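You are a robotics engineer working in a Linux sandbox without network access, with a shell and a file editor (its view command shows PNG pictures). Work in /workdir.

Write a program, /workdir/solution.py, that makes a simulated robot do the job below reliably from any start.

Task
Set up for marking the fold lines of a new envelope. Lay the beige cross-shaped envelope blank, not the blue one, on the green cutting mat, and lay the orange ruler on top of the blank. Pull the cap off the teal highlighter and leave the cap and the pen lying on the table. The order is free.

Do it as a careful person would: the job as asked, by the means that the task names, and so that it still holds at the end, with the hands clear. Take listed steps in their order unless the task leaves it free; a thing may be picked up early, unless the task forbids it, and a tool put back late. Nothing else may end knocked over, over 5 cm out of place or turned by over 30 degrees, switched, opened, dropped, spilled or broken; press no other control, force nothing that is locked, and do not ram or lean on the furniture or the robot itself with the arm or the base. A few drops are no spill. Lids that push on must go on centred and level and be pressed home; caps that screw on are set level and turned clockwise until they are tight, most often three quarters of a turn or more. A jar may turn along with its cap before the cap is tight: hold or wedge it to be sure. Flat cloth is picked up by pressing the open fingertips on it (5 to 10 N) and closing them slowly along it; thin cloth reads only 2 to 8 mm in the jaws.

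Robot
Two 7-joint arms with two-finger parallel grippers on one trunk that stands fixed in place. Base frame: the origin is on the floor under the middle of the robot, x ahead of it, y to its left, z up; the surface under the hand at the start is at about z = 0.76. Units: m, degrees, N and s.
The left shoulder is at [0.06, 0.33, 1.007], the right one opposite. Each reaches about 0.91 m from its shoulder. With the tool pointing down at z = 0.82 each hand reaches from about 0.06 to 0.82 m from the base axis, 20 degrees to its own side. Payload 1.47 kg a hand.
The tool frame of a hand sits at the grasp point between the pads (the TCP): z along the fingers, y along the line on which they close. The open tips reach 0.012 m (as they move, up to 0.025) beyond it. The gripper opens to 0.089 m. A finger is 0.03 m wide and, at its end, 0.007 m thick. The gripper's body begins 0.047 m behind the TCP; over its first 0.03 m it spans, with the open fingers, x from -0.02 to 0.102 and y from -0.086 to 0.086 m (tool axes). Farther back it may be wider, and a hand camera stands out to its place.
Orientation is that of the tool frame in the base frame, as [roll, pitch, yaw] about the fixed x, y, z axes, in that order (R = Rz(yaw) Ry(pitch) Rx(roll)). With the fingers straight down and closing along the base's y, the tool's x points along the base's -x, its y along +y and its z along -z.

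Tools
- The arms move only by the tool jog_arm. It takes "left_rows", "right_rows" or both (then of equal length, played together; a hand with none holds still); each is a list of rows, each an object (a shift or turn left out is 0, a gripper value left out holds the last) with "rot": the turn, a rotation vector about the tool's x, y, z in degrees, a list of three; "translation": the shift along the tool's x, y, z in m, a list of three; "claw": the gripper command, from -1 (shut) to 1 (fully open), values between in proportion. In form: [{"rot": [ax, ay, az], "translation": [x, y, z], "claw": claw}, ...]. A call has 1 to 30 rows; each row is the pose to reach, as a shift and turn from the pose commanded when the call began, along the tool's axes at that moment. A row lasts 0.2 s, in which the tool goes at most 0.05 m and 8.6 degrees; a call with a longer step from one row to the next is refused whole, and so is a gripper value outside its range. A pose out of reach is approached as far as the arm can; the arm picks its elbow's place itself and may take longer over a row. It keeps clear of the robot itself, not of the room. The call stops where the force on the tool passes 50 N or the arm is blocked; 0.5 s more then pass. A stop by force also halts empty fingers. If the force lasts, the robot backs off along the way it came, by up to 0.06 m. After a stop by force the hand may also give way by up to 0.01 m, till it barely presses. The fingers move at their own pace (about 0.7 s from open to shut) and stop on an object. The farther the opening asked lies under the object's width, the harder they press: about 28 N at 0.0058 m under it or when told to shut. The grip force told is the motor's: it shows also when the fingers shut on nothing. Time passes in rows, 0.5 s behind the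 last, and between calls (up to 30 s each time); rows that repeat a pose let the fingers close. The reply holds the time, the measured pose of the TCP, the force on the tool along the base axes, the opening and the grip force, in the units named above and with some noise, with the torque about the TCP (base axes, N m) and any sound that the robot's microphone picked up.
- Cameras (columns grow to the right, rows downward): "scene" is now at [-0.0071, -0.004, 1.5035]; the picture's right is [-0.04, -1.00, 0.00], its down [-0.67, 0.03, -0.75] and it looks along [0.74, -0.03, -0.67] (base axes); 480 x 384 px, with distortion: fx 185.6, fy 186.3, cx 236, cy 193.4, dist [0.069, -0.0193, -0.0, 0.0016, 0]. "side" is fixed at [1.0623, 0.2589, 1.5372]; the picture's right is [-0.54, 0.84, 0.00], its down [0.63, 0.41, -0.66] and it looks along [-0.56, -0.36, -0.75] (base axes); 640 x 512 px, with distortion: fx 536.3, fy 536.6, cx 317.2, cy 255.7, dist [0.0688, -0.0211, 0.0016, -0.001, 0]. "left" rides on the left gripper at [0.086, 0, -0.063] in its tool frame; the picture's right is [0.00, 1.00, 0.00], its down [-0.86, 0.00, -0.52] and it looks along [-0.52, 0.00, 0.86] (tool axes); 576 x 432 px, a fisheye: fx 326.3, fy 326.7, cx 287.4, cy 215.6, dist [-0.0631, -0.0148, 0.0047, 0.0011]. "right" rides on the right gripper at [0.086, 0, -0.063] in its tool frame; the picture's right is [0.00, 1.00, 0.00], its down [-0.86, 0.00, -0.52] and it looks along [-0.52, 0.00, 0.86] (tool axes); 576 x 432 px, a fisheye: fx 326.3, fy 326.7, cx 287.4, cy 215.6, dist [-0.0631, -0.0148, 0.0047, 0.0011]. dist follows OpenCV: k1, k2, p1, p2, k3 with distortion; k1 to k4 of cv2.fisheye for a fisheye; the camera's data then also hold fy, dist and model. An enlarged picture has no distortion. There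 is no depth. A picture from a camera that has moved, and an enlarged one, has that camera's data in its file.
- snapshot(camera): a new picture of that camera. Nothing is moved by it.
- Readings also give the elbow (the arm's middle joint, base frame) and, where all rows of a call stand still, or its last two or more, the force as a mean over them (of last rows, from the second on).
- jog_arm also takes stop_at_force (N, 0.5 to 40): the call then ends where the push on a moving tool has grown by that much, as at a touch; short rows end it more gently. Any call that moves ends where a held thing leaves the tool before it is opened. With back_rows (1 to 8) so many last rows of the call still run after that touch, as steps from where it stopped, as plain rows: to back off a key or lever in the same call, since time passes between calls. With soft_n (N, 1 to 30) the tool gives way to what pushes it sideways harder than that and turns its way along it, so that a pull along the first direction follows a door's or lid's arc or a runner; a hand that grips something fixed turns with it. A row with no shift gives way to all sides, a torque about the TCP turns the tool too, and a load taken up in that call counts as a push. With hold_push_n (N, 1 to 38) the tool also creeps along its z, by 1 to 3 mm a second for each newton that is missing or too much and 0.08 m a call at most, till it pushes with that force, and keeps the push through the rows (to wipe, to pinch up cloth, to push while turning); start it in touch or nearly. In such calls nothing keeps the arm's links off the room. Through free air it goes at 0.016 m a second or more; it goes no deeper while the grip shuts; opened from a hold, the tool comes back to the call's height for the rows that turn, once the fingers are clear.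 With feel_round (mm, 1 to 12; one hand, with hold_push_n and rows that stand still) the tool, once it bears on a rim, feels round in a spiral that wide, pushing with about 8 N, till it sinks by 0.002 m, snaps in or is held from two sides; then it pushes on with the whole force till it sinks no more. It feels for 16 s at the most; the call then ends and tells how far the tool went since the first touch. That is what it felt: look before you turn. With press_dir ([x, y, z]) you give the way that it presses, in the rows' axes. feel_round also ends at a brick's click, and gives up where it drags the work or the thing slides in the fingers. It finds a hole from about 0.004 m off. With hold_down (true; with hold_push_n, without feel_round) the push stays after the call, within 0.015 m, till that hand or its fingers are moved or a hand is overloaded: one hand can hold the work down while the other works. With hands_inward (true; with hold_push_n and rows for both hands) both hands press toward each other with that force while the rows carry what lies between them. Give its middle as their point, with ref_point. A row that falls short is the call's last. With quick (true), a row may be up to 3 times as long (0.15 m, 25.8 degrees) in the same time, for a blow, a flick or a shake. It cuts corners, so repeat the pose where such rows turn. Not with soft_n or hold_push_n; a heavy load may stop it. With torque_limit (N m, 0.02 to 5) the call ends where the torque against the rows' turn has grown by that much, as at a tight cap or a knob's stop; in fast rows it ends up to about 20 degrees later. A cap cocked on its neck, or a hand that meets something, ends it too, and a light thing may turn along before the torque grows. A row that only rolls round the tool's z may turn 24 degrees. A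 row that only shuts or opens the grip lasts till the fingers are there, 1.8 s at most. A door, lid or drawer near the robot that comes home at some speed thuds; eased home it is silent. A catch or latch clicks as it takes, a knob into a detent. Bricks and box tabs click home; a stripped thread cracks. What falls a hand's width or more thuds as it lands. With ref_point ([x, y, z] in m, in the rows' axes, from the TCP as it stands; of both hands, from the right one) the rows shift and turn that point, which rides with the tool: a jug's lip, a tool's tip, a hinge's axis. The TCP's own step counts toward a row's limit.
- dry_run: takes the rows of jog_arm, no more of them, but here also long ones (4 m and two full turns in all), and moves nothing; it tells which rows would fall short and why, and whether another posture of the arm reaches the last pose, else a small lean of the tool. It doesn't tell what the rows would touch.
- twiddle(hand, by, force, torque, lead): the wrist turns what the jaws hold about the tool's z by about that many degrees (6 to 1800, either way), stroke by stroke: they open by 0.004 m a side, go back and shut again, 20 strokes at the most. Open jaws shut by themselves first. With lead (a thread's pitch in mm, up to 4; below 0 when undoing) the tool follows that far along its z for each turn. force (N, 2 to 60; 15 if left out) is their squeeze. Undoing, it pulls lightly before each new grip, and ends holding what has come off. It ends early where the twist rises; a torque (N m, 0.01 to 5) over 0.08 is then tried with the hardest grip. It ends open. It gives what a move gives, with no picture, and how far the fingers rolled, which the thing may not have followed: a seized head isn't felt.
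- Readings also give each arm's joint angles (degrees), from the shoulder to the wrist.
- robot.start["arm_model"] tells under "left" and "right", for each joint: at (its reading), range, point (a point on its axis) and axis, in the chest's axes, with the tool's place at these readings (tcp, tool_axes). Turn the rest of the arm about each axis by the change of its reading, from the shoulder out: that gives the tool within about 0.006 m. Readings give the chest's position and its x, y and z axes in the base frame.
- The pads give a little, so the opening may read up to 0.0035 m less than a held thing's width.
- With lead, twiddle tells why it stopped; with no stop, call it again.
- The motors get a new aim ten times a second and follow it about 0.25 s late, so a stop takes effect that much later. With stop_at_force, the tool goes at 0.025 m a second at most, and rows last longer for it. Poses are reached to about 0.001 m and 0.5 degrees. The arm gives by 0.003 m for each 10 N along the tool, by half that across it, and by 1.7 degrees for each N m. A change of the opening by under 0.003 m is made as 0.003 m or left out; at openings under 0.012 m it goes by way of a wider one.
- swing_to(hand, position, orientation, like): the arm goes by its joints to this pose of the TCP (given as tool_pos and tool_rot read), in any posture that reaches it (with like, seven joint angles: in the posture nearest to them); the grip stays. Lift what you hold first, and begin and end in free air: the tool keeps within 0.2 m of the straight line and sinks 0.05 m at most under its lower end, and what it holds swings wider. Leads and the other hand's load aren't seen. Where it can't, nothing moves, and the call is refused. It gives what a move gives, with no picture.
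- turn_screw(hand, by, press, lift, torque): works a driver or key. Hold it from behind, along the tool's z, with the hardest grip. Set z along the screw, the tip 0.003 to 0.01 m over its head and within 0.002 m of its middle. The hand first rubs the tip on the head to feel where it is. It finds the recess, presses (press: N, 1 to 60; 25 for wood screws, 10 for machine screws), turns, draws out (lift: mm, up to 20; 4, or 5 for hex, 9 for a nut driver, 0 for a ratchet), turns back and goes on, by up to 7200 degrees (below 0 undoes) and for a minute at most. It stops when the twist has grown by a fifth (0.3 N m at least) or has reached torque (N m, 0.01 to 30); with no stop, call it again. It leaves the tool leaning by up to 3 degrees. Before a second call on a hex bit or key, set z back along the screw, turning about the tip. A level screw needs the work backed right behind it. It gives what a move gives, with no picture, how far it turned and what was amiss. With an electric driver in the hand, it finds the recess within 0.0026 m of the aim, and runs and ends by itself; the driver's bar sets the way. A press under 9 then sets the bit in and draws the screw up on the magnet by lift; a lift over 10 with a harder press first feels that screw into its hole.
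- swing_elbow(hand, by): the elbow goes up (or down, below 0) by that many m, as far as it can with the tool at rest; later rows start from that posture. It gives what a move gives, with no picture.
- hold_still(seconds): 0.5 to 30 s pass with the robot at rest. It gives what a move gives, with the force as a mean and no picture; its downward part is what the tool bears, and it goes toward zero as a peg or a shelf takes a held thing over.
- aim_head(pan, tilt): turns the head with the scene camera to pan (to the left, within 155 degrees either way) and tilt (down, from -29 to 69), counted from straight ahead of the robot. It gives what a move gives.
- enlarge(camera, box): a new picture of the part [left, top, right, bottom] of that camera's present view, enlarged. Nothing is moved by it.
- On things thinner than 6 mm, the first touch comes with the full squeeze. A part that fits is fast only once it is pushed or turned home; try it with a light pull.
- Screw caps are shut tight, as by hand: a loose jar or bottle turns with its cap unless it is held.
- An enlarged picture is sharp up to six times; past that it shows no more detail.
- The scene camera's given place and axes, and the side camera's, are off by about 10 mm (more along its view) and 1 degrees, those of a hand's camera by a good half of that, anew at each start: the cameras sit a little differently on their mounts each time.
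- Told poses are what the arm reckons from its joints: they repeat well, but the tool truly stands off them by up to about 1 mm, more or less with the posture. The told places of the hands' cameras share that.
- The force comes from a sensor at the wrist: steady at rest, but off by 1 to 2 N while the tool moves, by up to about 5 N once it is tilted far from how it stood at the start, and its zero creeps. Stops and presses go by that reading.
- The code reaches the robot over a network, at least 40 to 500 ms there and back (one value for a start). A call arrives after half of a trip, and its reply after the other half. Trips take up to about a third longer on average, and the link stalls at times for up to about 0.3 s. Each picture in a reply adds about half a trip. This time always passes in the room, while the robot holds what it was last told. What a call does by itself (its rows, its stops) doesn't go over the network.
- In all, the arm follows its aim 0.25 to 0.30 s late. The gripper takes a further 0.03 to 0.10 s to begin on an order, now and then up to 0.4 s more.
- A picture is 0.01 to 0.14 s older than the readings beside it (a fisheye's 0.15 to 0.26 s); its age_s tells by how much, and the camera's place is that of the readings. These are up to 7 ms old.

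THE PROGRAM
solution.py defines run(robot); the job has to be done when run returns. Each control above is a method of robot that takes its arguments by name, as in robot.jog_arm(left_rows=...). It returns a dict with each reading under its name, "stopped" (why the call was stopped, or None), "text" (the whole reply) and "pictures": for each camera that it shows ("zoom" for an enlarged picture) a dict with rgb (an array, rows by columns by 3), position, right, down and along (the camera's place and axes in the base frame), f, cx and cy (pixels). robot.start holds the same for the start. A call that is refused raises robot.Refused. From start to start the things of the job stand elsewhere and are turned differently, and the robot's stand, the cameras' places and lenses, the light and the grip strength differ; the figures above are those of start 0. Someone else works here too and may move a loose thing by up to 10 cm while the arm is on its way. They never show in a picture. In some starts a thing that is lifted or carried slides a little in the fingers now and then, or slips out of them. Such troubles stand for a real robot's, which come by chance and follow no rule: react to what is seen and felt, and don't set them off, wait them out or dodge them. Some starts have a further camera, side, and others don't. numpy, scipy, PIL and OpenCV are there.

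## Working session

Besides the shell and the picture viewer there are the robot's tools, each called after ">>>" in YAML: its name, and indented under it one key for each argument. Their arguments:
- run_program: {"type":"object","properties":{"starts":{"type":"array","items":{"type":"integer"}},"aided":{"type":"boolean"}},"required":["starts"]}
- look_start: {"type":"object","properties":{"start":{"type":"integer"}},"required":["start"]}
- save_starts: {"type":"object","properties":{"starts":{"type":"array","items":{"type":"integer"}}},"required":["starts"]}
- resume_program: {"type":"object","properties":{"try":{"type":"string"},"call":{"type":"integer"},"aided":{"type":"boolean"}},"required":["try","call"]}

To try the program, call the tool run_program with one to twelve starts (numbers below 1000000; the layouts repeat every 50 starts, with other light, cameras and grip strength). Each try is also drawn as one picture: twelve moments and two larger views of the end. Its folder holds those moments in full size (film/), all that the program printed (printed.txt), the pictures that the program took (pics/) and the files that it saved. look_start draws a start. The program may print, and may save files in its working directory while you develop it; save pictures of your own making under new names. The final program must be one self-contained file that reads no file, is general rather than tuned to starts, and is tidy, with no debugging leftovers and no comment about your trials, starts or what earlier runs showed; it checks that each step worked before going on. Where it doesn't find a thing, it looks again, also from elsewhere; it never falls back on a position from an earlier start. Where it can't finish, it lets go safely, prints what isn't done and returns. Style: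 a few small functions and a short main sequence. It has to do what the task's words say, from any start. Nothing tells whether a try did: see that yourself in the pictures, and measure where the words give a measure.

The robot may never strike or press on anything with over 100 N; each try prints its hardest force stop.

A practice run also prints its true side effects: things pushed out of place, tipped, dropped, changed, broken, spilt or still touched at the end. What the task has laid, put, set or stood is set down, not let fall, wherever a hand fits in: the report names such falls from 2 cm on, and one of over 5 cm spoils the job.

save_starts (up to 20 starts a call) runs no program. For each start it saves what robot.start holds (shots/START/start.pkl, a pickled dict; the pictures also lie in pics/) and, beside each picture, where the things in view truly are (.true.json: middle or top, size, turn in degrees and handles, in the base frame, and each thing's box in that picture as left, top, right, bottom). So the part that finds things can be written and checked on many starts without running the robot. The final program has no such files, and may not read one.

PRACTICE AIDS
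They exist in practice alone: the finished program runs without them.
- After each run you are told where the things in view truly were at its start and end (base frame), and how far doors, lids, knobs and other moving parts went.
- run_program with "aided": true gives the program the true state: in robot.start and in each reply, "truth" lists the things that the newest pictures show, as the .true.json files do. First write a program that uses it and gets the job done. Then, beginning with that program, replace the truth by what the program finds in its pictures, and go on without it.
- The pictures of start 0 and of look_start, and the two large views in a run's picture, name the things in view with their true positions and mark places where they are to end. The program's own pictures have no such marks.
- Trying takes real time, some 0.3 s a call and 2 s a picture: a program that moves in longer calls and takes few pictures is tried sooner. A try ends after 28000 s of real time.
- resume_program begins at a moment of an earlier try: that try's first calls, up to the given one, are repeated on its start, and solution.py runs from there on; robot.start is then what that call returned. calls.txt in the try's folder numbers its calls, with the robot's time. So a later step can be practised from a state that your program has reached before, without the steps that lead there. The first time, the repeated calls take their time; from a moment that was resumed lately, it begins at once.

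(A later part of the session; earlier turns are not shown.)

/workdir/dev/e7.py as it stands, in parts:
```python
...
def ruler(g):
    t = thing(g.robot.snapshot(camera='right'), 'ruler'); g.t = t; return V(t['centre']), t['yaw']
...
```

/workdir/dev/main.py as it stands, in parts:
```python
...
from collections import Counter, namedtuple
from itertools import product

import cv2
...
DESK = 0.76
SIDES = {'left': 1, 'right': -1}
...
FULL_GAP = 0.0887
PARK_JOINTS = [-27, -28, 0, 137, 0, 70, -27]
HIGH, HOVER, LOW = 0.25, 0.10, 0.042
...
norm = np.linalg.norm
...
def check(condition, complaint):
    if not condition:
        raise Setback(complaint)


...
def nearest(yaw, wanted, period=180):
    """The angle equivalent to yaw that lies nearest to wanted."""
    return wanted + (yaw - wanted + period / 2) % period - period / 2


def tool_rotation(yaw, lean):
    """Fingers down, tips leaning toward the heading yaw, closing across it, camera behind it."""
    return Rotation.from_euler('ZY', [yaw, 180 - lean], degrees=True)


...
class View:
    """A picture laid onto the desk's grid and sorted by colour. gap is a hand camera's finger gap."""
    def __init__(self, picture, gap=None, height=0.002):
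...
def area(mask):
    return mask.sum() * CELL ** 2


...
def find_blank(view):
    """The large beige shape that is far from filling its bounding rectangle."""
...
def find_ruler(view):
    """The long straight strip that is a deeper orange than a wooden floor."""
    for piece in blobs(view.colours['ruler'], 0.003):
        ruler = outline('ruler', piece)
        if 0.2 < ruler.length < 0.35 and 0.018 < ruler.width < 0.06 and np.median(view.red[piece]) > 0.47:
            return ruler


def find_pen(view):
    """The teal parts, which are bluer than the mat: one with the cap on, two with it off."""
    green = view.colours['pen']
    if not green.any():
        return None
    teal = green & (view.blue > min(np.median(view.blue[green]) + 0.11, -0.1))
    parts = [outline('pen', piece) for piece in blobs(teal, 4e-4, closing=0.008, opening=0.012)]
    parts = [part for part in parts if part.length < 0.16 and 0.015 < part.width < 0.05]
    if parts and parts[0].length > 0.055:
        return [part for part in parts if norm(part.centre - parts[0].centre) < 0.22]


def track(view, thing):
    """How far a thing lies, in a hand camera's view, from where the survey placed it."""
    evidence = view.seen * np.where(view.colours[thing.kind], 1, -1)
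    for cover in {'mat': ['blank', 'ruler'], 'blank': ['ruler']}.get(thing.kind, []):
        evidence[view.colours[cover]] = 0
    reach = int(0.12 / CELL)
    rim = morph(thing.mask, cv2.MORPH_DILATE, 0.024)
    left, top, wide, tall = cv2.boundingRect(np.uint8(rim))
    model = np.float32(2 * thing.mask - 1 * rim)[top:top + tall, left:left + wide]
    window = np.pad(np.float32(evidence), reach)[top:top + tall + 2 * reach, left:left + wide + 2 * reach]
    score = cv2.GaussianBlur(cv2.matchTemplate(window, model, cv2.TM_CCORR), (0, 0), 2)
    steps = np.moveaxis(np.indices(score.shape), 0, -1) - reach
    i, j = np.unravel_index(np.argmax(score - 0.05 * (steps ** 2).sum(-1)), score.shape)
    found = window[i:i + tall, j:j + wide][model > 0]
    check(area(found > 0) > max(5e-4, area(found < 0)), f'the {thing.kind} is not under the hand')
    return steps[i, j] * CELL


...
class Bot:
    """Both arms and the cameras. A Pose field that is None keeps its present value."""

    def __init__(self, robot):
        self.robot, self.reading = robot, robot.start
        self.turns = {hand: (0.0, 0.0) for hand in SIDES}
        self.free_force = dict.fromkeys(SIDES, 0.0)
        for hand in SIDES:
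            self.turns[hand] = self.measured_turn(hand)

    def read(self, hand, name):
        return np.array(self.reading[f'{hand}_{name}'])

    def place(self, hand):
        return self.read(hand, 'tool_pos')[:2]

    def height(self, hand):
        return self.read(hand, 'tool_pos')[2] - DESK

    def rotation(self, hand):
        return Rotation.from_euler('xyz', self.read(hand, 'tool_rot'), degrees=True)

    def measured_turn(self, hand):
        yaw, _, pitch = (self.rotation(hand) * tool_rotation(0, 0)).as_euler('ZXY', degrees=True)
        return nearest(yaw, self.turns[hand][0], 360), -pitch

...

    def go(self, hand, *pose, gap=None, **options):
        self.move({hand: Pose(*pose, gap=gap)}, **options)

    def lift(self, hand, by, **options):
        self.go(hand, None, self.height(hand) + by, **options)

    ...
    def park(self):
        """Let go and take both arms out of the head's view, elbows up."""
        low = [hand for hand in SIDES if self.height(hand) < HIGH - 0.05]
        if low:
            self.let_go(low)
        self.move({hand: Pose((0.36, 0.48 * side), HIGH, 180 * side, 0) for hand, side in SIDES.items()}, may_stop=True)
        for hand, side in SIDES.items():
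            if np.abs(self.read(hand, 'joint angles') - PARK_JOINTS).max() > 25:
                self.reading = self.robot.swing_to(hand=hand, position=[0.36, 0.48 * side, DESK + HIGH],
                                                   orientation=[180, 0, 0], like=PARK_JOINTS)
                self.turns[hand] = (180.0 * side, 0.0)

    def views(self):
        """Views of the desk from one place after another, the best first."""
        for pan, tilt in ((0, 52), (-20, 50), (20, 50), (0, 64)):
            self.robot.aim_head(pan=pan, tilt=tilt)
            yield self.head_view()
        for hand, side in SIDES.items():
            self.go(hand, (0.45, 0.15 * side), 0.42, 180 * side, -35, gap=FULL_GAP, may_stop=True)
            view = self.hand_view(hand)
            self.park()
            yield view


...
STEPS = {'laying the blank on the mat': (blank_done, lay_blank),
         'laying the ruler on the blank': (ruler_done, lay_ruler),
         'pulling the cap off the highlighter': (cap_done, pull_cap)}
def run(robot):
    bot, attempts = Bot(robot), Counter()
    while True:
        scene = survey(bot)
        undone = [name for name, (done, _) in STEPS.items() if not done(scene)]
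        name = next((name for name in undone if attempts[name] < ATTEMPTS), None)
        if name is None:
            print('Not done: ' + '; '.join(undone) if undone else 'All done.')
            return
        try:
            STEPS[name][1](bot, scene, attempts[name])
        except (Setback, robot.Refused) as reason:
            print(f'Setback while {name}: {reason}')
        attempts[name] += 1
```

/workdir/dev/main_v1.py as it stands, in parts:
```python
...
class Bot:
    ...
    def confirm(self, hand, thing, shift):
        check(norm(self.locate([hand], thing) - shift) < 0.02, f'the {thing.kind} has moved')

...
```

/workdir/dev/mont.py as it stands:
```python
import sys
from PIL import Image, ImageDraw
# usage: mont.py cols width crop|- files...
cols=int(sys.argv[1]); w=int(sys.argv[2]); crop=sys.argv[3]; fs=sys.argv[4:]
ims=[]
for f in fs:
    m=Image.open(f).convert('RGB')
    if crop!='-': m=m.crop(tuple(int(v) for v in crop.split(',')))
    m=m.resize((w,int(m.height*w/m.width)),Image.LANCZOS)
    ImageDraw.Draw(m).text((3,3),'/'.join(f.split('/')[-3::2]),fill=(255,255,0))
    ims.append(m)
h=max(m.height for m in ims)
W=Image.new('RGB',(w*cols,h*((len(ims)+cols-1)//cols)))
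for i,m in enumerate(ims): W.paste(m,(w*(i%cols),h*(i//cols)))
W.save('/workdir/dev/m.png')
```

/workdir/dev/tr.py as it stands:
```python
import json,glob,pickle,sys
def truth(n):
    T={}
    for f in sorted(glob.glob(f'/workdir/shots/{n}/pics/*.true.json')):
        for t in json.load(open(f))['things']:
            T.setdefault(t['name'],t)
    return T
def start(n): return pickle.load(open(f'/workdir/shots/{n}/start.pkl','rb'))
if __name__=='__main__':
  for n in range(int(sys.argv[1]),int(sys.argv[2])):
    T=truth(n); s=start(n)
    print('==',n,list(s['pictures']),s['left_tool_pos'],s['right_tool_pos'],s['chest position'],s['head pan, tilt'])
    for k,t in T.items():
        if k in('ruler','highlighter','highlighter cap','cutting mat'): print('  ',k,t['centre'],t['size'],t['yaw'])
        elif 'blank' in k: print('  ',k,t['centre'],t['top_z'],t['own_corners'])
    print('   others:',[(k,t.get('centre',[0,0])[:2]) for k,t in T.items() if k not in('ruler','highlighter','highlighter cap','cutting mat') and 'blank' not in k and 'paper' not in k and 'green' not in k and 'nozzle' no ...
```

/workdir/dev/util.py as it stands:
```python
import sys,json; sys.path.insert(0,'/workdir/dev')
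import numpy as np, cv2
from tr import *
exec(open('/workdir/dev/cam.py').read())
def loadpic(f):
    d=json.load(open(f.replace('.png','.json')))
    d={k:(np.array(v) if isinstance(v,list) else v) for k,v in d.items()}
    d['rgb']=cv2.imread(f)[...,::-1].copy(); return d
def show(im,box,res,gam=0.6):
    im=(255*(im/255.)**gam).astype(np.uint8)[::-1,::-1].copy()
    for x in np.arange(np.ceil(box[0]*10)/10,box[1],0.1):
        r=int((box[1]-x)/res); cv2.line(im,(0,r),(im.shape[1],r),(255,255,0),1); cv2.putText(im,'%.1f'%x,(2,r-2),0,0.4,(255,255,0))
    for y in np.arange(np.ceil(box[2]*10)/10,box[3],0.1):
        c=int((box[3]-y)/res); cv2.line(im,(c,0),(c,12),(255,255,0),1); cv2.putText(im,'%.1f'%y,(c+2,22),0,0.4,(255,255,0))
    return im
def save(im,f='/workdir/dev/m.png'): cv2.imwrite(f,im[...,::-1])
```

View /workdir/dev/m.png

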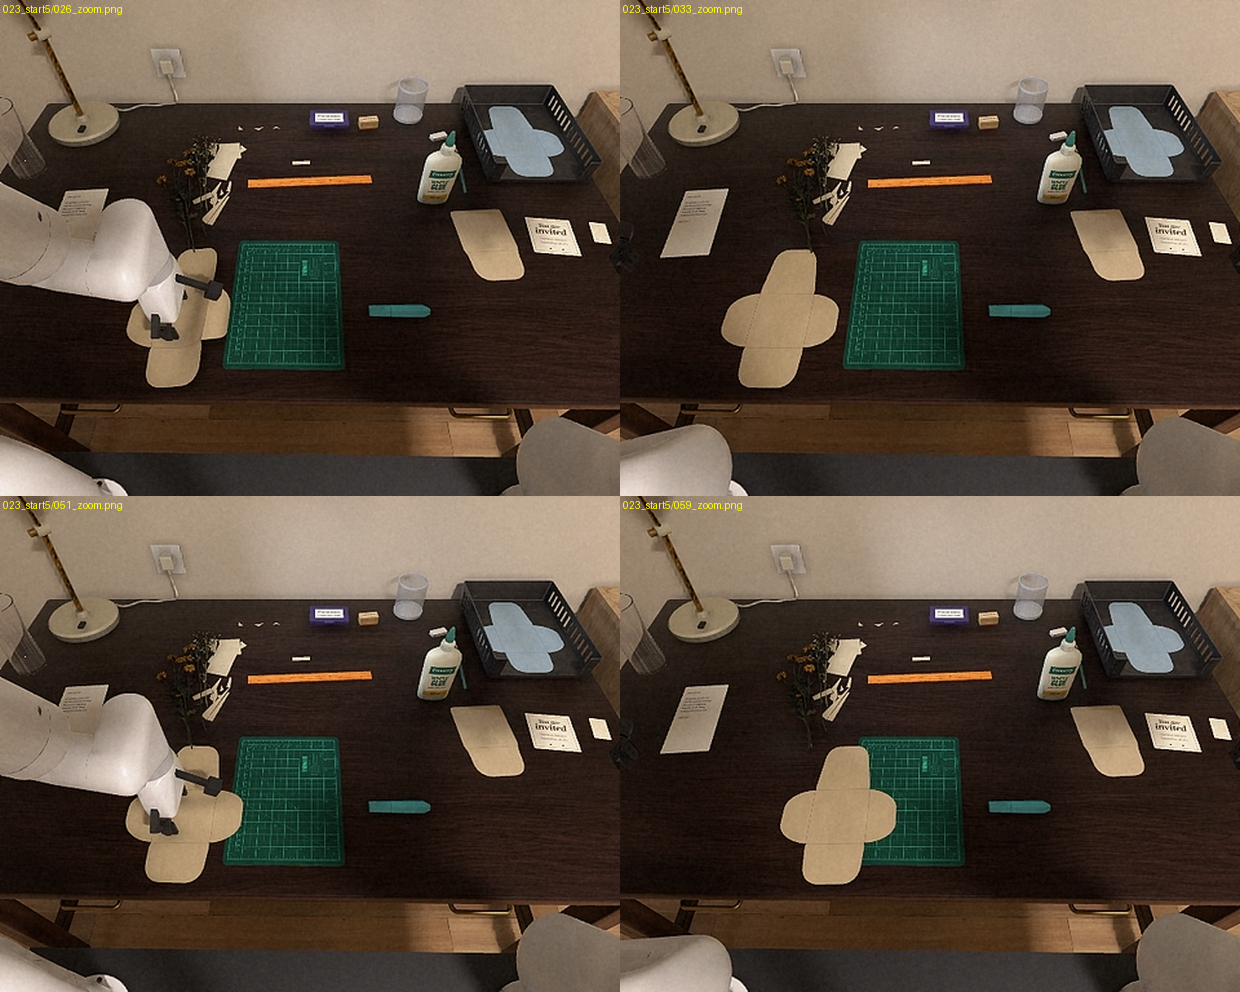

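```bash
cd /workdir; sed -i 's/check(norm(self.locate(\[hand\], thing) - shift) < 0.02,/check(norm(self.locate([hand], thing) - shift) < 0.03,/' dev/main.py; grep -n "0.03, f'the" dev/main.py; grep -n enlarge runs/023_start13/calls.txt
cat > dev/e10.py <<'EOF'

_carry, DROPS = carry_ruler, [((0.0, 0.0), 45), ((0.06, -0.07), 20)]
def carry_ruler(bot, hand, blank, offset, shift):
    if not DROPS: return _carry(bot, hand, blank, offset, shift)
    d, turn = DROPS.pop(0)
    bot.lift(hand, 0.012, step=0.005)
    bot.go(hand, blank.centre + shift + d, step=0.02)
    bot.go(hand, None, None, 180 * SIDES[hand] + turn, turn=4)
    bot.go(hand, gap=0.035, may_stop=True)
_done = ruler_done
def ruler_done(scene):
    if scene.ruler and scene.blank: print(' cover %.2f' % (area(scene.ruler.mask & scene.blank.mask) / area(scene.ruler.mask)), end='')
    return _done(scene)
del STEPS['pulling the cap off the highlighter']
EOF
cat dev/main.py dev/dbg.py dev/e10.py > solution.py
```

```text
320:        check(norm(self.locate([hand], thing) - shift) < 0.03, f'the {thing.kind} has moved')
5:5 9.8 s enlarge
20:20 30.1 s enlarge
27:27 42.1 s enlarge
39:39 63.7 s enlarge
50:50 84.5 s enlarge
75:75 134.3 s enlarge
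91:91 161.6 s enlarge
```

>>> resume_program:
  try: "023_start13"
  call: 50
  aided: true

```text
start 13: the program crashed; ended at 145 s after 27 calls; force stops 0; side effects: none; picture: runs/024_start13/film.png
truly, at the start (base frame, m): envelope blank middle [0.454, 0.317, 0.761], its own corners [[0.325, 0.388, 0.76], [0.307, 0.304, 0.76], [0.592, 0.25, 0.765], [0.607, 0.322, 0.765]], 100% lying open; green mat top [0.45, 0.051, 0.762], turned 0.0 degrees; ruler middle [0.793, -0.037, 0.761], turned 73.0 degrees; highlighter middle [0.42, -0.18, 0.768], turned -89.0 degrees; highlighter cap middle [0.419, -0.133, 0.769], turned 91.0 degrees; glue nozzle middle [0.733, -0.29, 0.935], turned to 0.0 degrees (shut 0.0, open 180.0); finished envelope middle [0.617, -0.391, 0.761], its own corners [[0.505, -0.356, 0.76], [0.511, -0.442, 0.76], [0.594, -0.43, 0.761], [0.589, -0.356, 0.761]], 52% lying open; glue bottle middle [0.733, -0.29, 0.842], turned -90.0 degrees; right table drawer middle [0.437, -0.32, 0.664], slid to 0.0 (shut 0.0, open 0.31); cutting mat middle [0.45, 0.05, 0.761], turned 0.0 degrees; invitation card middle [0.62, -0.54, 0.76], its own corners [[0.573, -0.486, 0.76], [0.563, -0.583, 0.76], [0.666, -0.594, 0.76], [0.677, -0.497, 0.76]], 100% lying open; bone folder middle [0.825, -0.325, 0.763], turned -8.0 degrees; long thin paper wedge middle [0.697, 0.219, 0.76], its own corners [[0.653, 0.242, 0.76], [0.649, 0.229, 0.76], [0.744, 0.201, 0.76], [0.743, 0.205, 0.76]], 100% lying open; long wide paper wedge middle [0.71, 0.226, 0.76], its own corners [[0.666, 0.258, 0.761], [0.653, 0.244, 0.76], [0.76, 0.201, 0.761], [0.666, 0.258, 0.761]], 100% lying open; pencil middle [0.84, -0.382, 0.764], turned -4.0 degrees; paper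 scrap middle [0.729, 0.242, 0.76], its own corners [[0.722, 0.246, 0.76], [0.714, 0.237, 0.76], [0.74, 0.243, 0.76], [0.74, 0.243, 0.76]], 100% lying open
truly, at the end (base frame, m): envelope blank middle [0.448, 0.047, 0.763], its own corners [[0.306, 0.09, 0.763], [0.306, 0.004, 0.763], [0.597, 0.01, 0.763], [0.597, 0.084, 0.763]], 100% lying open; green mat top [0.45, 0.05, 0.762], turned 0.0 degrees; ruler middle [0.445, 0.044, 0.764], turned 44.0 degrees; highlighter middle [0.419, -0.181, 0.768], turned 172.0 degrees; left table drawer middle [0.437, 0.42, 0.664], slid to 0.0 (shut 0.0, open 0.31); invitation card middle [0.62, -0.54, 0.76], its own corners [[0.573, -0.486, 0.76], [0.563, -0.583, 0.76], [0.666, -0.594, 0.76], [0.677, -0.497, 0.76]], 100% lying open; finished envelope middle [0.617, -0.391, 0.761], its own corners [[0.505, -0.356, 0.76], [0.511, -0.442, 0.76], [0.594, -0.43, 0.761], [0.589, -0.356, 0.761]], 52% lying open; right table drawer middle [0.437, -0.32, 0.664], slid to 0.0 (shut 0.0, open 0.31); letter middle [0.66, 0.55, 0.76], its own corners [[0.551, 0.593, 0.76], [0.56, 0.488, 0.76], [0.769, 0.507, 0.76], [0.76, 0.611, 0.76]], 100% lying open; blank paper label middle [0.63, -0.65, 0.76], its own corners [[0.597, -0.662, 0.76], [0.656, -0.673, 0.76], [0.662, -0.638, 0.76], [0.603, -0.628, 0.76]], 100% lying open; glue nozzle middle [0.733, -0.29, 0.935], turned to 0.0 degrees (shut 0.0, open 180.0); highlighter cap middle [0.418, -0.134, 0.769], turned 91.0 degrees
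truly, parts that move: glue nozzle turns from 0 (shut) to 180 (open) degrees: 0 at the start, 0 to 0 on the way, 0 at the end; right table drawer slides from 0 (shut) to 310 (open) mm: 0 at the start, 0 to 0 on the way, 0 at the end; left table drawer slides from 0 (shut) to 310 (open) mm: 0 at the start, 0 to 0 on the way, 0 at the end; ink pad lid turns from 0 (shut) to 125 (open) degrees: -0 at the start, -0 to -0 on the way, -0 at the end

t104 m443,61,1 b444,58,1 r746,-9,73 p417,-163,-88
 cover 0.00  land {'r': ([0, 0], -107, -40)} r[8, -8]e[2, 8] r[6, -14]e[0, 2] pinch 11s 6.3Setback while laying the ruler on the blank: the ruler slipped out
Traceback (most recent call last):
  File "solution.py", line 609, in run
    def run(robot): _run(Spy(robot))
                    ~~~~^^^^^^^^^^^^
  File "solution.py", line 560, in run
    scene = survey(bot)
  File "solution.py", line 600, in survey
    s = _survey(bot)
  File "solution.py", line 357, in survey
    bot.park()
    ~~~~~~~~^^
  File "solution.py", line 339, in park
    self.reading = self.robot.swing_to(hand=hand, position=[0.36, 0.48 * side, DESK + HIGH],
                   ~~~~~~~~~~~~~~~~~~~^^^^^^^^^^^^^^^^^^^^^^^^^^^^^^^^^^^^^^^^^^^^^^^^^^^^^^
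  File "solution.py", line 579, in g
    a = f(**kw)
Refused: it found no way there; nothing moved
```

```bash
cd /workdir; sed -n 50,80p runs/024_start13/calls.txt | tr '\n' ';'; python dev/mont.py 3 420 - $(ls runs/024_start13/film/* | tail -6)
```

```text
50 84.5 s enlarge;51 90.5 s jog_arm;52 95.2 s jog_arm;53 100.0 s swing_to;54 104.8 s swing_to;55 106.0 s aim_head;56 106.2 s enlarge;57 111.2 s jog_arm;58 113.4 s jog_arm;59 113.6 s snapshot;60 115.3 s jog_arm;61 117.3 s jog_arm;62 117.5 s snapshot;63 119.0 s jog_arm;64 120.8 s jog_arm;65 122.1 s jog_arm;66 123.4 s jog_arm;67 125.5 s jog_arm;68 126.5 s jog_arm;69 128.0 s jog_arm;70 129.3 s jog_arm;71 133.2 s jog_arm;72 135.5 s jog_arm;73 136.4 s jog_arm;74 137.9 s jog_arm;75 140.0 s jog_arm;76 144.3 s jog_arm;
```

View /workdir/dev/m.png

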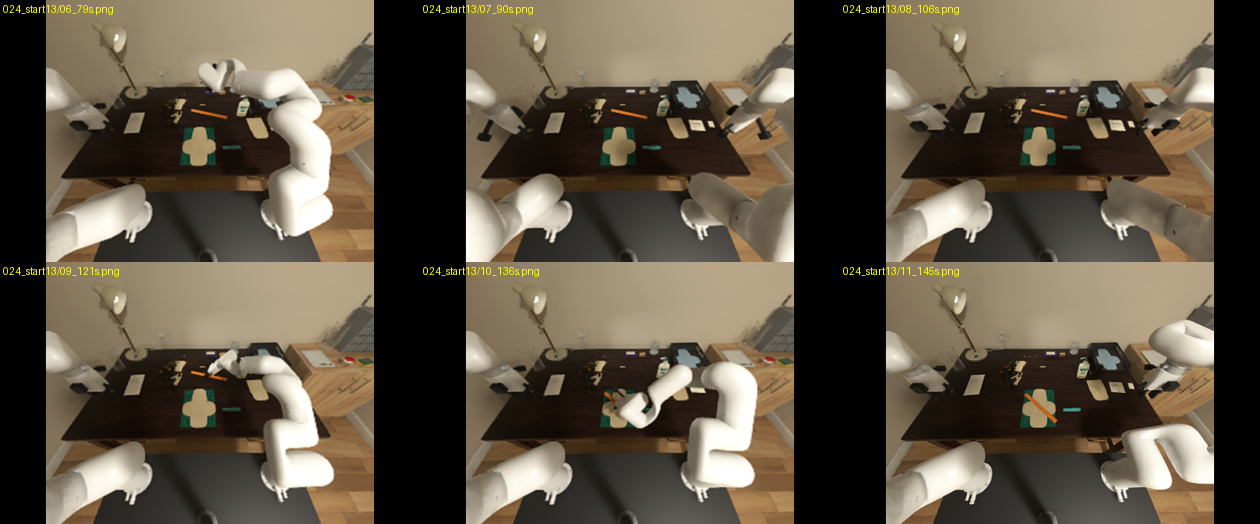

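```bash
cd /workdir; grep -c swing runs/016*/calls.txt runs/023*/calls.txt; grep swing runs/023*/calls.txt; python dev/mont.py 3 420 150,130,330,280 runs/024_start13/film/08_106s.png runs/024_start13/film/10_136s.png runs/024_start13/film/11_145s.png; python - <<'EOF'
import sys; sys.path.insert(0,'dev')
from tr import *
import numpy as np
s=start(13); 
for h in ('left','right'):
    print(s['arm_model'][h]['range'], s[h+'_joint angles'])
for n in range(0,40,3): print(n, start(n)['left_joint angles'], start(n)['right_joint angles'], start(n)['right_tool_rot'])
EOF
```

```text
runs/016_start0/calls.txt:4
runs/016_start24/calls.txt:3
runs/016_start8/calls.txt:2
runs/023_start1/calls.txt:3
runs/023_start13/calls.txt:3
runs/023_start25/calls.txt:3
runs/023_start5/calls.txt:5
runs/023_start1/calls.txt:3 8.1 s swing_to
runs/023_start1/calls.txt:25 38.5 s swing_to
runs/023_start1/calls.txt:79 129.7 s swing_to
runs/023_start13/calls.txt:3 8.3 s swing_to
runs/023_start13/calls.txt:25 40.7 s swing_to
runs/023_start13/calls.txt:73 133.0 s swing_to
runs/023_start25/calls.txt:3 8.2 s swing_to
runs/023_start25/calls.txt:4 12.2 s swing_to
runs/023_start25/calls.txt:115 201.8 s swing_to
runs/023_start5/calls.txt:3 8.3 s swing_to
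runs/023_start5/calls.txt:4 10.0 s swing_to
runs/023_start5/calls.txt:59 89.6 s swing_to
runs/023_start5/calls.txt:71 112.6 s swing_to
runs/023_start5/calls.txt:104 167.3 s swing_to
[[-175.0, 175.0], [-116.0, 118.0], [-175.0, 175.0], [-3.0, 181.0], [-175.0, 175.0], [-95.0, 178.0], [-175.0, 175.0]] [39.3, -15.8, -14.3, 117.6, -3.9, 77.9, -153.6]
[[-175.0, 175.0], [-116.0, 118.0], [-175.0, 175.0], [-3.0, 181.0], [-175.0, 175.0], [-95.0, 178.0], [-175.0, 175.0]] [84.8, -25.3, -68.5, 125.0, -25.6, 67.0, -151.0]
0 [25.8, -3.1, 5.0, 115.9, 0.3, 67.3, -149.3] [82.6, -45.1, -55.5, 124.2, -35.8, 86.3, -140.5] [-180.0, 0.0, -180.0]
3 [34.1, -5.8, -4.7, 117.8, -0.6, 68.0, -150.4] [86.5, -25.4, -65.7, 123.3, -24.7, 69.7, -147.9] [-179.9, 0.0, -180.0]
6 [28.2, -4.4, 1.7, 118.4, 0.1, 66.0, -150.1] [59.8, -25.3, -45.0, 123.6, -18.1, 75.5, -157.7] [179.9, 0.0, 180.0]
9 [83.1, -19.0, -61.7, 126.1, -18.6, 64.3, -148.9] [87.7, -24.1, -69.6, 126.5, -25.0, 64.7, -148.8] [180.0, 0.0, 179.9]
12 [25.3, -3.4, 5.1, 117.7, 0.3, 65.7, -149.8] [95.3, -30.7, -63.3, 115.5, -27.6, 80.6, -139.6] [-180.0, 0.0, -179.9]
15 [38.8, -16.9, -15.0, 125.5, -4.5, 70.8, -154.0] [82.0, -27.2, -50.4, 124.6, -21.3, 74.7, -138.9] [179.9, -0.1, 179.8]
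18 [110.8, -32.2, -81.9, 118.5, -34.1, 70.4, -136.7] [79.9, -32.6, -46.2, 120.4, -23.1, 84.0, -138.8] [-180.0, 0.0, 179.9]
21 [25.4, -4.4, 5.2, 108.1, 0.4, 76.3, -149.6] [84.9, -42.3, -60.4, 120.5, -36.2, 85.2, -143.9] [-179.7, -0.1, -180.0]
24 [24.5, -1.7, 7.9, 108.4, 0.2, 73.2, -147.6] [84.4, -41.6, -54.8, 119.0, -32.9, 88.4, -141.3] [180.0, 0.0, -180.0]
27 [-11.2, 20.1, 27.5, 95.9, -10.0, 66.5, -161.2] [-84.1, 36.3, 99.3, 119.1, -38.0, 72.1, -149.2] [-179.9, 0.1, -179.9]
30 [38.2, -20.9, -16.1, 126.2, -5.9, 74.0, -155.3] [-56.5, 34.4, 90.5, 111.6, -36.3, 72.7, -133.5] [180.0, 0.0, 179.9]
33 [4.3, 4.1, 24.9, 112.5, -2.0, 63.8, -150.0] [88.7, -34.4, -70.9, 114.6, -32.5, 79.9, -152.0] [179.8, -0.2, 179.8]
36 [77.0, -32.9, -56.9, 127.5, -28.3, 74.0, -146.7] [46.9, -8.2, -18.6, 122.6, -2.9, 65.2, -150.3] [-180.0, 0.0, 180.0]
39 [39.7, -14.2, -14.0, 119.2, -3.6, 74.7, -152.7] [79.6, -32.9, -46.1, 120.6, -23.2, 84.1, -138.8] [180.0, 0.0, 179.8]
```

View /workdir/dev/m.png

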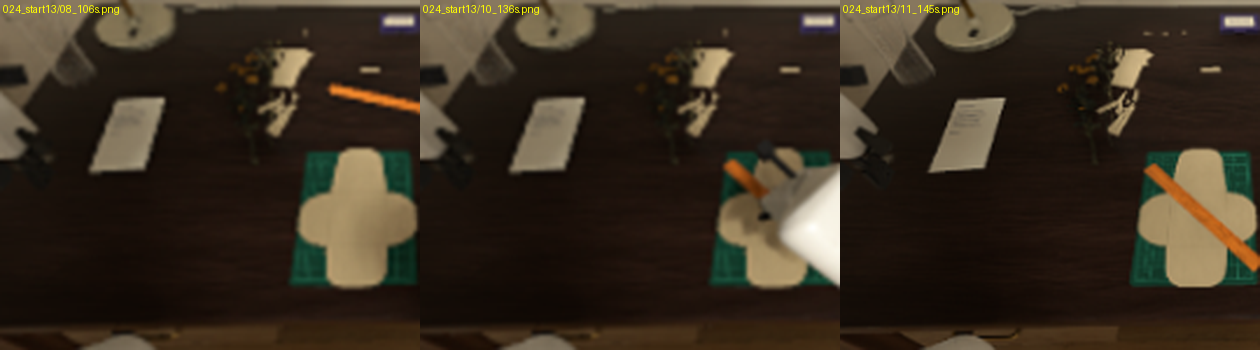

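```bash
cd /workdir; cat > dev/e11.py <<'EOF'


def run(robot):
    bot = Bot(robot); h = 'right'
    def s(tag): print(tag, bot.read(h, 'joint angles'), bot.read(h, 'tool_pos'), bot.read(h, 'tool_rot'), bot.read(h, 'elbow'))
    s('start')
    robot.aim_head(pan=0, tilt=52); a = robot.enlarge(camera='scene', box=[220, 150, 320, 230])
    print([t for t in a['truth'] if 'highl' in t['name']])
    def sw(tag, p, like=PARK_JOINTS, o=[180, 0, 0]):
        try:
            bot.reading = robot.swing_to(hand=h, position=p, orientation=o, **({'like': like} if like else {})); s(tag); return True
        except robot.Refused as e: print(tag, 'refused', e)
    if sw('same', [.36, -.48, 1.01]): return
    if sw('high', [.36, -.48, 1.12]): return
    if sw('far', [.46, -.45, 1.12]): return
    for k in range(2):
        bot.reading = robot.swing_elbow(hand=h, by=0.3); s('elbow')
    if sw('same', [.36, -.48, 1.01]): return
    sw('nolike', [.36, -.48, 1.01], None)
EOF
cat dev/main.py dev/e11.py > solution.py
```

```text
(no output)
```

>>> resume_program:
  try: "024_start13"
  call: 76
  aided: true

```text
start 13: the program ran to its end; ended at 150 s after 3 calls; force stops 0; side effects: none; picture: runs/025_start13/film.png
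truly, at the start (base frame, m): envelope blank middle [0.454, 0.317, 0.761], its own corners [[0.325, 0.388, 0.76], [0.307, 0.304, 0.76], [0.592, 0.25, 0.765], [0.607, 0.322, 0.765]], 100% lying open; green mat top [0.45, 0.051, 0.762], turned 0.0 degrees; ruler middle [0.793, -0.037, 0.761], turned 73.0 degrees; highlighter middle [0.42, -0.18, 0.768], turned -89.0 degrees; highlighter cap middle [0.419, -0.133, 0.769], turned 91.0 degrees; glue nozzle middle [0.733, -0.29, 0.935], turned to 0.0 degrees (shut 0.0, open 180.0); finished envelope middle [0.617, -0.391, 0.761], its own corners [[0.505, -0.356, 0.76], [0.511, -0.442, 0.76], [0.594, -0.43, 0.761], [0.589, -0.356, 0.761]], 52% lying open; glue bottle middle [0.733, -0.29, 0.842], turned -90.0 degrees; right table drawer middle [0.437, -0.32, 0.664], slid to 0.0 (shut 0.0, open 0.31); cutting mat middle [0.45, 0.05, 0.761], turned 0.0 degrees; invitation card middle [0.62, -0.54, 0.76], its own corners [[0.573, -0.486, 0.76], [0.563, -0.583, 0.76], [0.666, -0.594, 0.76], [0.677, -0.497, 0.76]], 100% lying open; bone folder middle [0.825, -0.325, 0.763], turned -8.0 degrees; long thin paper wedge middle [0.697, 0.219, 0.76], its own corners [[0.653, 0.242, 0.76], [0.649, 0.229, 0.76], [0.744, 0.201, 0.76], [0.743, 0.205, 0.76]], 100% lying open; long wide paper wedge middle [0.71, 0.226, 0.76], its own corners [[0.666, 0.258, 0.761], [0.653, 0.244, 0.76], [0.76, 0.201, 0.761], [0.666, 0.258, 0.761]], 100% lying open; pencil middle [0.84, -0.382, 0.764], turned -4.0 degrees; paper scrap middle [0.729, 0.242, 0.76], its own corners [[0.722, 0.246, 0.76], [0.714, 0.237, 0.76], [0.74, 0.243, 0.76], [0.74, 0.243, 0.76]], 100% lying open
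truly, at the end (base frame, m): envelope blank middle [0.448, 0.047, 0.763], its own corners [[0.306, 0.09, 0.763], [0.306, 0.004, 0.763], [0.597, 0.01, 0.763], [0.597, 0.084, 0.763]], 100% lying open; green mat top [0.45, 0.05, 0.762], turned 0.0 degrees; ruler middle [0.446, 0.044, 0.764], turned 44.0 degrees; highlighter middle [0.419, -0.181, 0.768], turned 174.0 degrees; left table drawer middle [0.437, 0.42, 0.664], slid to 0.0 (shut 0.0, open 0.31); invitation card middle [0.62, -0.54, 0.76], its own corners [[0.573, -0.486, 0.76], [0.563, -0.583, 0.76], [0.666, -0.594, 0.76], [0.677, -0.497, 0.76]], 100% lying open; finished envelope middle [0.617, -0.391, 0.761], its own corners [[0.505, -0.356, 0.76], [0.511, -0.442, 0.76], [0.594, -0.43, 0.761], [0.589, -0.356, 0.761]], 52% lying open; right table drawer middle [0.437, -0.32, 0.664], slid to 0.0 (shut 0.0, open 0.31); letter middle [0.66, 0.55, 0.76], its own corners [[0.551, 0.593, 0.76], [0.56, 0.488, 0.76], [0.769, 0.507, 0.76], [0.76, 0.611, 0.76]], 100% lying open; blank paper label middle [0.63, -0.65, 0.76], its own corners [[0.597, -0.662, 0.76], [0.656, -0.673, 0.76], [0.662, -0.638, 0.76], [0.603, -0.628, 0.76]], 100% lying open; glue nozzle middle [0.733, -0.29, 0.935], turned to 0.0 degrees (shut 0.0, open 180.0); highlighter cap middle [0.417, -0.134, 0.769], turned 92.0 degrees
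truly, parts that move: glue nozzle turns from 0 (shut) to 180 (open) degrees: 0 at the start, 0 to 0 on the way, 0 at the end; right table drawer slides from 0 (shut) to 310 (open) mm: 0 at the start, 0 to 0 on the way, 0 at the end; left table drawer slides from 0 (shut) to 310 (open) mm: 0 at the start, 0 to 0 on the way, 0 at the end
start [ -92.6   51.8  110.2  112.8  132.4  -91.  -152.1] [ 0.3605 -0.4793  1.012 ] [179.8   0.3  -0.3] [ 0.099 -0.551  1.202]
[{'name': 'highlighter', 'centre': [0.419, -0.181, 0.768], 'size': [0.016, 0.028, 0.1], 'yaw': 174.0, 'tilt': 90, 'foot_top_z': [0.76, 0.776]}, {'name': 'highlighter cap', 'centre': [0.417, -0.134, 0.769], 'size': [0.018, 0.025, 0.041], 'yaw': 92.0, 'tilt': 90, 'foot_top_z': [0.76, 0.778]}]
same [-26.3 -27.7  -0.3 136.1   0.   71.6 -26.5] [ 0.3605 -0.4801  1.0098] [-1.799e+02 -1.000e-01  0.000e+00] [-0.0209 -0.2898  1.2911]
```

```bash
cd /workdir; python - <<'EOF'
s = open('dev/main.py').read()
def rep(a, b):
    global s
    assert s.count(a) == 1, a
    s = s.replace(a, b)
rep('''def tool_rotation(yaw, lean):
    """Fingers down, tips leaning toward the heading yaw, closing across it, camera behind it."""
    return Rotation.from_euler('ZY', [yaw, 180 - lean], degrees=True)
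''', '''def tool_rotation(yaw, lean, roll=0):
    """Fingers down, tips leaning toward the heading yaw, closing across it, camera behind it."""
    return Rotation.from_euler('ZXY', [yaw, roll, 180 - lean], degrees=True)
''')
a = s.index("    def __init__(self, robot):\n        self.robot, self.reading"); b = s.index("    def read(self, hand, name):")
s = s[:a] + '''    def __init__(self, robot):
        self.robot, self.reading = robot, robot.start
        self.turns = dict.fromkeys(SIDES, (0.0, 0.0))       # the yaw and lean last aimed at
        self.free_force = dict.fromkeys(SIDES, 0.0)

''' + s[b:]
a = s.index("    def measured_turn(self, hand):"); b = s.index("    def go(self, hand")
s = s[:a] + '''    def state(self, hand):
        """The measured x, y, height, yaw, lean and roll."""
        yaw, roll, pitch = (self.rotation(hand) * tool_rotation(0, 0)).as_euler('ZXY', degrees=True)
        return np.array([*self.place(hand), self.height(hand), nearest(yaw, self.turns[hand][0], 360), -pitch, roll])

    def row(self, hand, state, gap):
        """The jog row that leads to a state."""
        back = self.rotation(hand).inv()
        row = {'translation': back.apply(state[:3] + [0, 0, DESK] - self.read(hand, 'tool_pos')).tolist(),
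               'rot': (back * tool_rotation(*state[3:])).as_rotvec(degrees=True).tolist()}
        if gap is not None:
            row['claw'] = 2 * gap / FULL_GAP - 1
        return row

    def jog(self, paths, goals, **options):
        """Play the hands' paths of states in one call; return what went wrong, if anything."""
        rows = {f'{hand}_rows': [self.row(hand, state, goals[hand].gap) for state in path] for hand, path in paths.items()}
        try:
            self.reading = self.robot.jog_arm(**rows, **options)
        except self.robot.Refused as refusal:
            return str(refusal)
        trouble = self.reading['stopped']
        for hand, path in paths.items():
            self.turns[hand] = tuple(path[-1, 3:5])
            miss = self.state(hand) - path[-1]
            if norm(miss[:2]) > 0.012 or norm(miss[3:]) > 3:
                self.turns[hand] = tuple(self.state(hand)[3:5])
                trouble = trouble or 'an arm fell short'
        return trouble

    def move(self, goals, step=0.04, turn=7.0, wait=0, may_stop=False, **options):
        """Move hands along straight lines to their Poses, at most step and turn in a row."""
        spans = {}
        for hand, goal in goals.items():
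            kept = (self.place(hand), self.height(hand), *self.turns[hand])
            spans[hand] = np.hstack([old if new is None else new for old, new in zip(kept, goal)] + [0]) - self.state(hand)
        count = 1 + int(max(max(norm(span[:3]) / step, norm(span[3:]) / turn) for span in spans.values()))
        shares = np.minimum(np.arange(1, count + wait + 1) / count, 1)
        paths = {hand: self.state(hand) + np.outer(shares, span) for hand, span in spans.items()}
        for first in range(0, len(shares), 22):
            trouble = self.jog({hand: path[first:first + 22] for hand, path in paths.items()}, goals, **options)
            if trouble:
                return check(may_stop, trouble)

''' + s[b:]
a = s.index("        for hand, side in SIDES.items():\n            if np.abs(self.read(hand, 'joint angles')"); b = s.index("    def views(self):")
s = s[:a] + '''        for (hand, side), height in product(SIDES.items(), (HIGH, HIGH, HIGH + 0.05, HIGH + 0.1)):
            if np.abs(self.read(hand, 'joint angles') - PARK_JOINTS).max() > 25:
                with suppress(self.robot.Refused):
                    self.reading = self.robot.swing_to(hand=hand, position=[0.36, 0.48 * side, DESK + height],
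                                                       orientation=[180, 0, 0], like=PARK_JOINTS)
                    self.turns[hand] = (180.0 * side, 0.0)

''' + s[b:]
rep("from itertools import product\n", "from contextlib import suppress\nfrom itertools import product\n")
rep("except (Setback, robot.Refused) as reason:", "except Setback as reason:")
open('dev/main.py', 'w').write(s)
EOF
cat > dev/t5.py <<'EOF'
import sys,glob; sys.path.insert(0,'/workdir/dev')
from vis import *
for d in sys.argv[1:]:
    out=[]
    for f in sorted(glob.glob(d+'/pics/*zoom.png')):
        v=View(loadpic(f)); p=find_pen(v) or []; b=find_blank(v); r=find_ruler(v)
        out.append('/'.join('%d'%(1000*x.length) for x in p))
    print(d,' '.join(out), 'cover %.2f'%(area(r.mask&b.mask)/area(r.mask)) if r and b else None)
EOF
python dev/t5.py runs/016* runs/023*
```

```text
runs/016_start0 120 120 120 120 118 120 120 120 120 120 74/45 cover 0.99
runs/016_start24 124 122 124 122 122 124 124 124 122 77/46 cover 0.96
runs/016_start8 124 126 124 124 126 76/46 cover 0.96
runs/023_start1 120 120 120 118 118 118 72/44 cover 0.97
runs/023_start13 118 118 118 118 120 118 74/43 cover 0.96
runs/023_start25 120 120 120 122 122 122 122 122 120 74/46 cover 0.96
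runs/023_start5 118 118 118 118 118 118 118 118 72/42 cover 0.97
```

```bash
cd /workdir; python - <<'EOF'
s = open('dev/main.py').read()
a = s.index("    if parts and parts[0].length > 0.055:"); b = s.index("def track(")
s = s[:a] + '''    parts = [part for part in parts if norm(part.centre - parts[0].centre) < 0.22]
    if parts and parts[0].length > (0.055 if len(parts) > 1 else 0.1):
        return parts


''' + s[b:]
open('dev/main.py', 'w').write(s)
EOF
cat >> dev/dbg.py <<'EOF'
_init = Bot.__init__
def init(self, robot):
    _init(self, robot)
    if robot.start['time_s'] > 1: self.turns = {h: (180.0 * s, 0.0) for h, s in SIDES.items()}
Bot.__init__ = init
EOF
cat dev/main.py dev/dbg.py dev/e10.py > solution.py
```

```text
(no output)
```

>>> resume_program:
  try: "023_start13"
  call: 50
  aided: true

```text
start 13: the program ran to its end; ended at 458 s after 237 calls; force stops 0; side effects: highlighter was pushed out of place; picture: runs/026_start13/film.png
truly, at the start (base frame, m): envelope blank middle [0.454, 0.317, 0.761], its own corners [[0.325, 0.388, 0.76], [0.307, 0.304, 0.76], [0.592, 0.25, 0.765], [0.607, 0.322, 0.765]], 100% lying open; green mat top [0.45, 0.051, 0.762], turned 0.0 degrees; ruler middle [0.793, -0.037, 0.761], turned 73.0 degrees; highlighter middle [0.42, -0.18, 0.768], turned -89.0 degrees; highlighter cap middle [0.419, -0.133, 0.769], turned 91.0 degrees; glue nozzle middle [0.733, -0.29, 0.935], turned to 0.0 degrees (shut 0.0, open 180.0); finished envelope middle [0.617, -0.391, 0.761], its own corners [[0.505, -0.356, 0.76], [0.511, -0.442, 0.76], [0.594, -0.43, 0.761], [0.589, -0.356, 0.761]], 52% lying open; glue bottle middle [0.733, -0.29, 0.842], turned -90.0 degrees; right table drawer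 middle [0.437, -0.32, 0.664], slid to 0.0 (shut 0.0, open 0.31); cutting mat middle [0.45, 0.05, 0.761], turned 0.0 degrees; invitation card middle [0.62, -0.54, 0.76], its own corners [[0.573, -0.486, 0.76], [0.563, -0.583, 0.76], [0.666, -0.594, 0.76], [0.677, -0.497, 0.76]], 100% lying open; bone folder middle [0.825, -0.325, 0.763], turned -8.0 degrees; long thin paper wedge middle [0.697, 0.219, 0.76], its own corners [[0.653, 0.242, 0.76], [0.649, 0.229, 0.76], [0.744, 0.201, 0.76], [0.743, 0.205, 0.76]], 100% lying open; long wide paper wedge middle [0.71, 0.226, 0.76], its own corners [[0.666, 0.258, 0.761], [0.653, 0.244, 0.76], [0.76, 0.201, 0.761], [0.666, 0.258, 0.761]], 100% lying open; pencil middle [0.84, -0.382, 0.764], turned -4.0 degrees; paper scrap middle [0.729, 0.242, 0.76], its own corners [[0.722, 0.246, 0.76], [0.714, 0.237, 0.76], [0.74, 0.243, 0.76], [0.74, 0.243, 0.76]], 100% lying open
truly, at the end (base frame, m): envelope blank middle [0.389, 0.044, 0.762], its own corners [[0.264, 0.125, 0.762], [0.24, 0.042, 0.76], [0.521, -0.032, 0.76], [0.542, 0.039, 0.76]], 100% lying open; green mat top [0.434, 0.164, 0.762], turned 13.0 degrees; ruler middle [0.444, -0.015, 0.764], turned -161.0 degrees; highlighter middle [0.435, -0.287, 0.768], turned -154.0 degrees; highlighter cap middle [0.398, -0.257, 0.769], turned 140.0 degrees; left table drawer middle [0.437, 0.42, 0.664], slid to 0.0 (shut 0.0, open 0.31); invitation card middle [0.62, -0.54, 0.76], its own corners [[0.573, -0.486, 0.76], [0.563, -0.583, 0.76], [0.666, -0.594, 0.76], [0.677, -0.497, 0.76]], 100% lying open; finished envelope middle [0.617, -0.391, 0.761], its own corners [[0.505, -0.356, 0.76], [0.511, -0.442, 0.76], [0.594, -0.43, 0.761], [0.589, -0.356, 0.761]], 52%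 lying open; right table drawer middle [0.437, -0.32, 0.664], slid to 0.0 (shut 0.0, open 0.31); letter middle [0.66, 0.55, 0.76], its own corners [[0.551, 0.593, 0.76], [0.56, 0.488, 0.76], [0.769, 0.507, 0.76], [0.76, 0.611, 0.76]], 100% lying open; blank paper label middle [0.63, -0.65, 0.76], its own corners [[0.597, -0.662, 0.76], [0.656, -0.673, 0.76], [0.662, -0.638, 0.76], [0.603, -0.628, 0.76]], 100% lying open; cutting mat middle [0.434, 0.164, 0.761], turned 13.0 degrees; glue nozzle middle [0.733, -0.29, 0.935], turned to 0.0 degrees (shut 0.0, open 180.0)
truly, parts that move: glue nozzle turns from 0 (shut) to 180 (open) degrees: 0 at the start, 0 to 0 on the way, 0 at the end; right table drawer slides from 0 (shut) to 310 (open) mm: 0 at the start, 0 to 0 on the way, 0 at the end; left table drawer slides from 0 (shut) to 310 (open) mm: 0 at the start, 0 to 0 on the way, 0 at the end; ink pad lid turns from 0 (shut) to 125 (open) degrees: -0 at the start, -0 to -0 on the way, -0 at the end

t86 m443,60,1 b445,58,1 r746,-9,73 p417,-164,-88
 cover 0.00  land {'r': ([0, 0], -107, -40)} r[6, -12]e[0, 4] r[4, -16]e[-2, 0]Setback while laying the ruler on the blank: stopped in row 3 (right hand): the held thing left the tool; the commanded pose is now the measured one

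t115 m443,61,1 b445,58,1 r745,-9,73 p417,-164,-88
 cover 0.00  land {'r': ([0, 0], -107, -40)} r[8, -8]e[2, 7] r[-4, -102]e[4, 10]Setback while laying the ruler on the blank: the ruler has moved

t135 m443,61,1 b445,58,1 r731,-106,72 p417,-164,-88
 cover 0.00  land {'r': ([0, 0], -108, -20)} r[4, -14]e[-2, 1] r[10, 4]e[4, 19] pinch 10s 4.3Setback while laying the ruler on the blank: the ruler slipped out

t172 m445,-105,1 b445,59,3 r443,57,45 p409,-162,-74
 cover 0.67 m[6, -10]e[1, -165]  land {'l': ([-20, 18], 93, 0)} b[6, -10]e[3, 2] b[6, -10]e[3, 2]
t204 m442,62,0 b412,27,5 r406,23,44 p409,-162,-74
 cover 0.68  land {'l': ([-22, 68], 275, 0)} b[4, -6]e[-1, 5] b[8, -6]e[3, 5]
t223 m442,-104,-1 b441,61,0 r433,58,39 p409,-162,-74
 cover 0.71  land {'l': ([-22, -73], 90, 0)} b[6, -12]e[2, -1] b[4, -12]e[0, 0]
t246 m442,63,0 b438,-96,1 r427,-94,33 p426,-254,-58
 cover 0.73 m[4, -10]e[-4, 3]  land {'r': ([-16, -18], -89, 0)} b[4, -4]e[1, 6] b[0, -10]e[-3, 0]
t278 m438,98,7 b428,-35,-11 r402,-72,22 p427,-273,-38
 cover 0.68  land {'r': ([-3, 72], -101, 0)} b[8, 0]e[4, 10] b[6, 0]e[2, 9]
t302 m425,175,13 b388,76,-28 r376,-34,34 p427,-273,-38
 cover 0.27  land {'l': ([0, 0], 34, -40)} r[2, -12]e[-6, -1] r[6, -8]e[-2, 3]Setback while laying the ruler on the blank: the fingers found no hold on the ruler

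t373 m425,175,13 b386,66,-21 r376,-33,33 p427,-273,-38
 cover 0.30  land {'l': ([0, 0], 33, -40)} r[4, -10]e[-3, -1] r[8, -6]e[1, 3] pinch 45s 3.4Setback while laying the ruler on the blank: the ruler slipped out

t456 m425,175,13 b384,59,-14 r439,-4,19 p427,-273,-38
 cover 0.41Not done: laying the blank on the mat; laying the ruler on the blank
```

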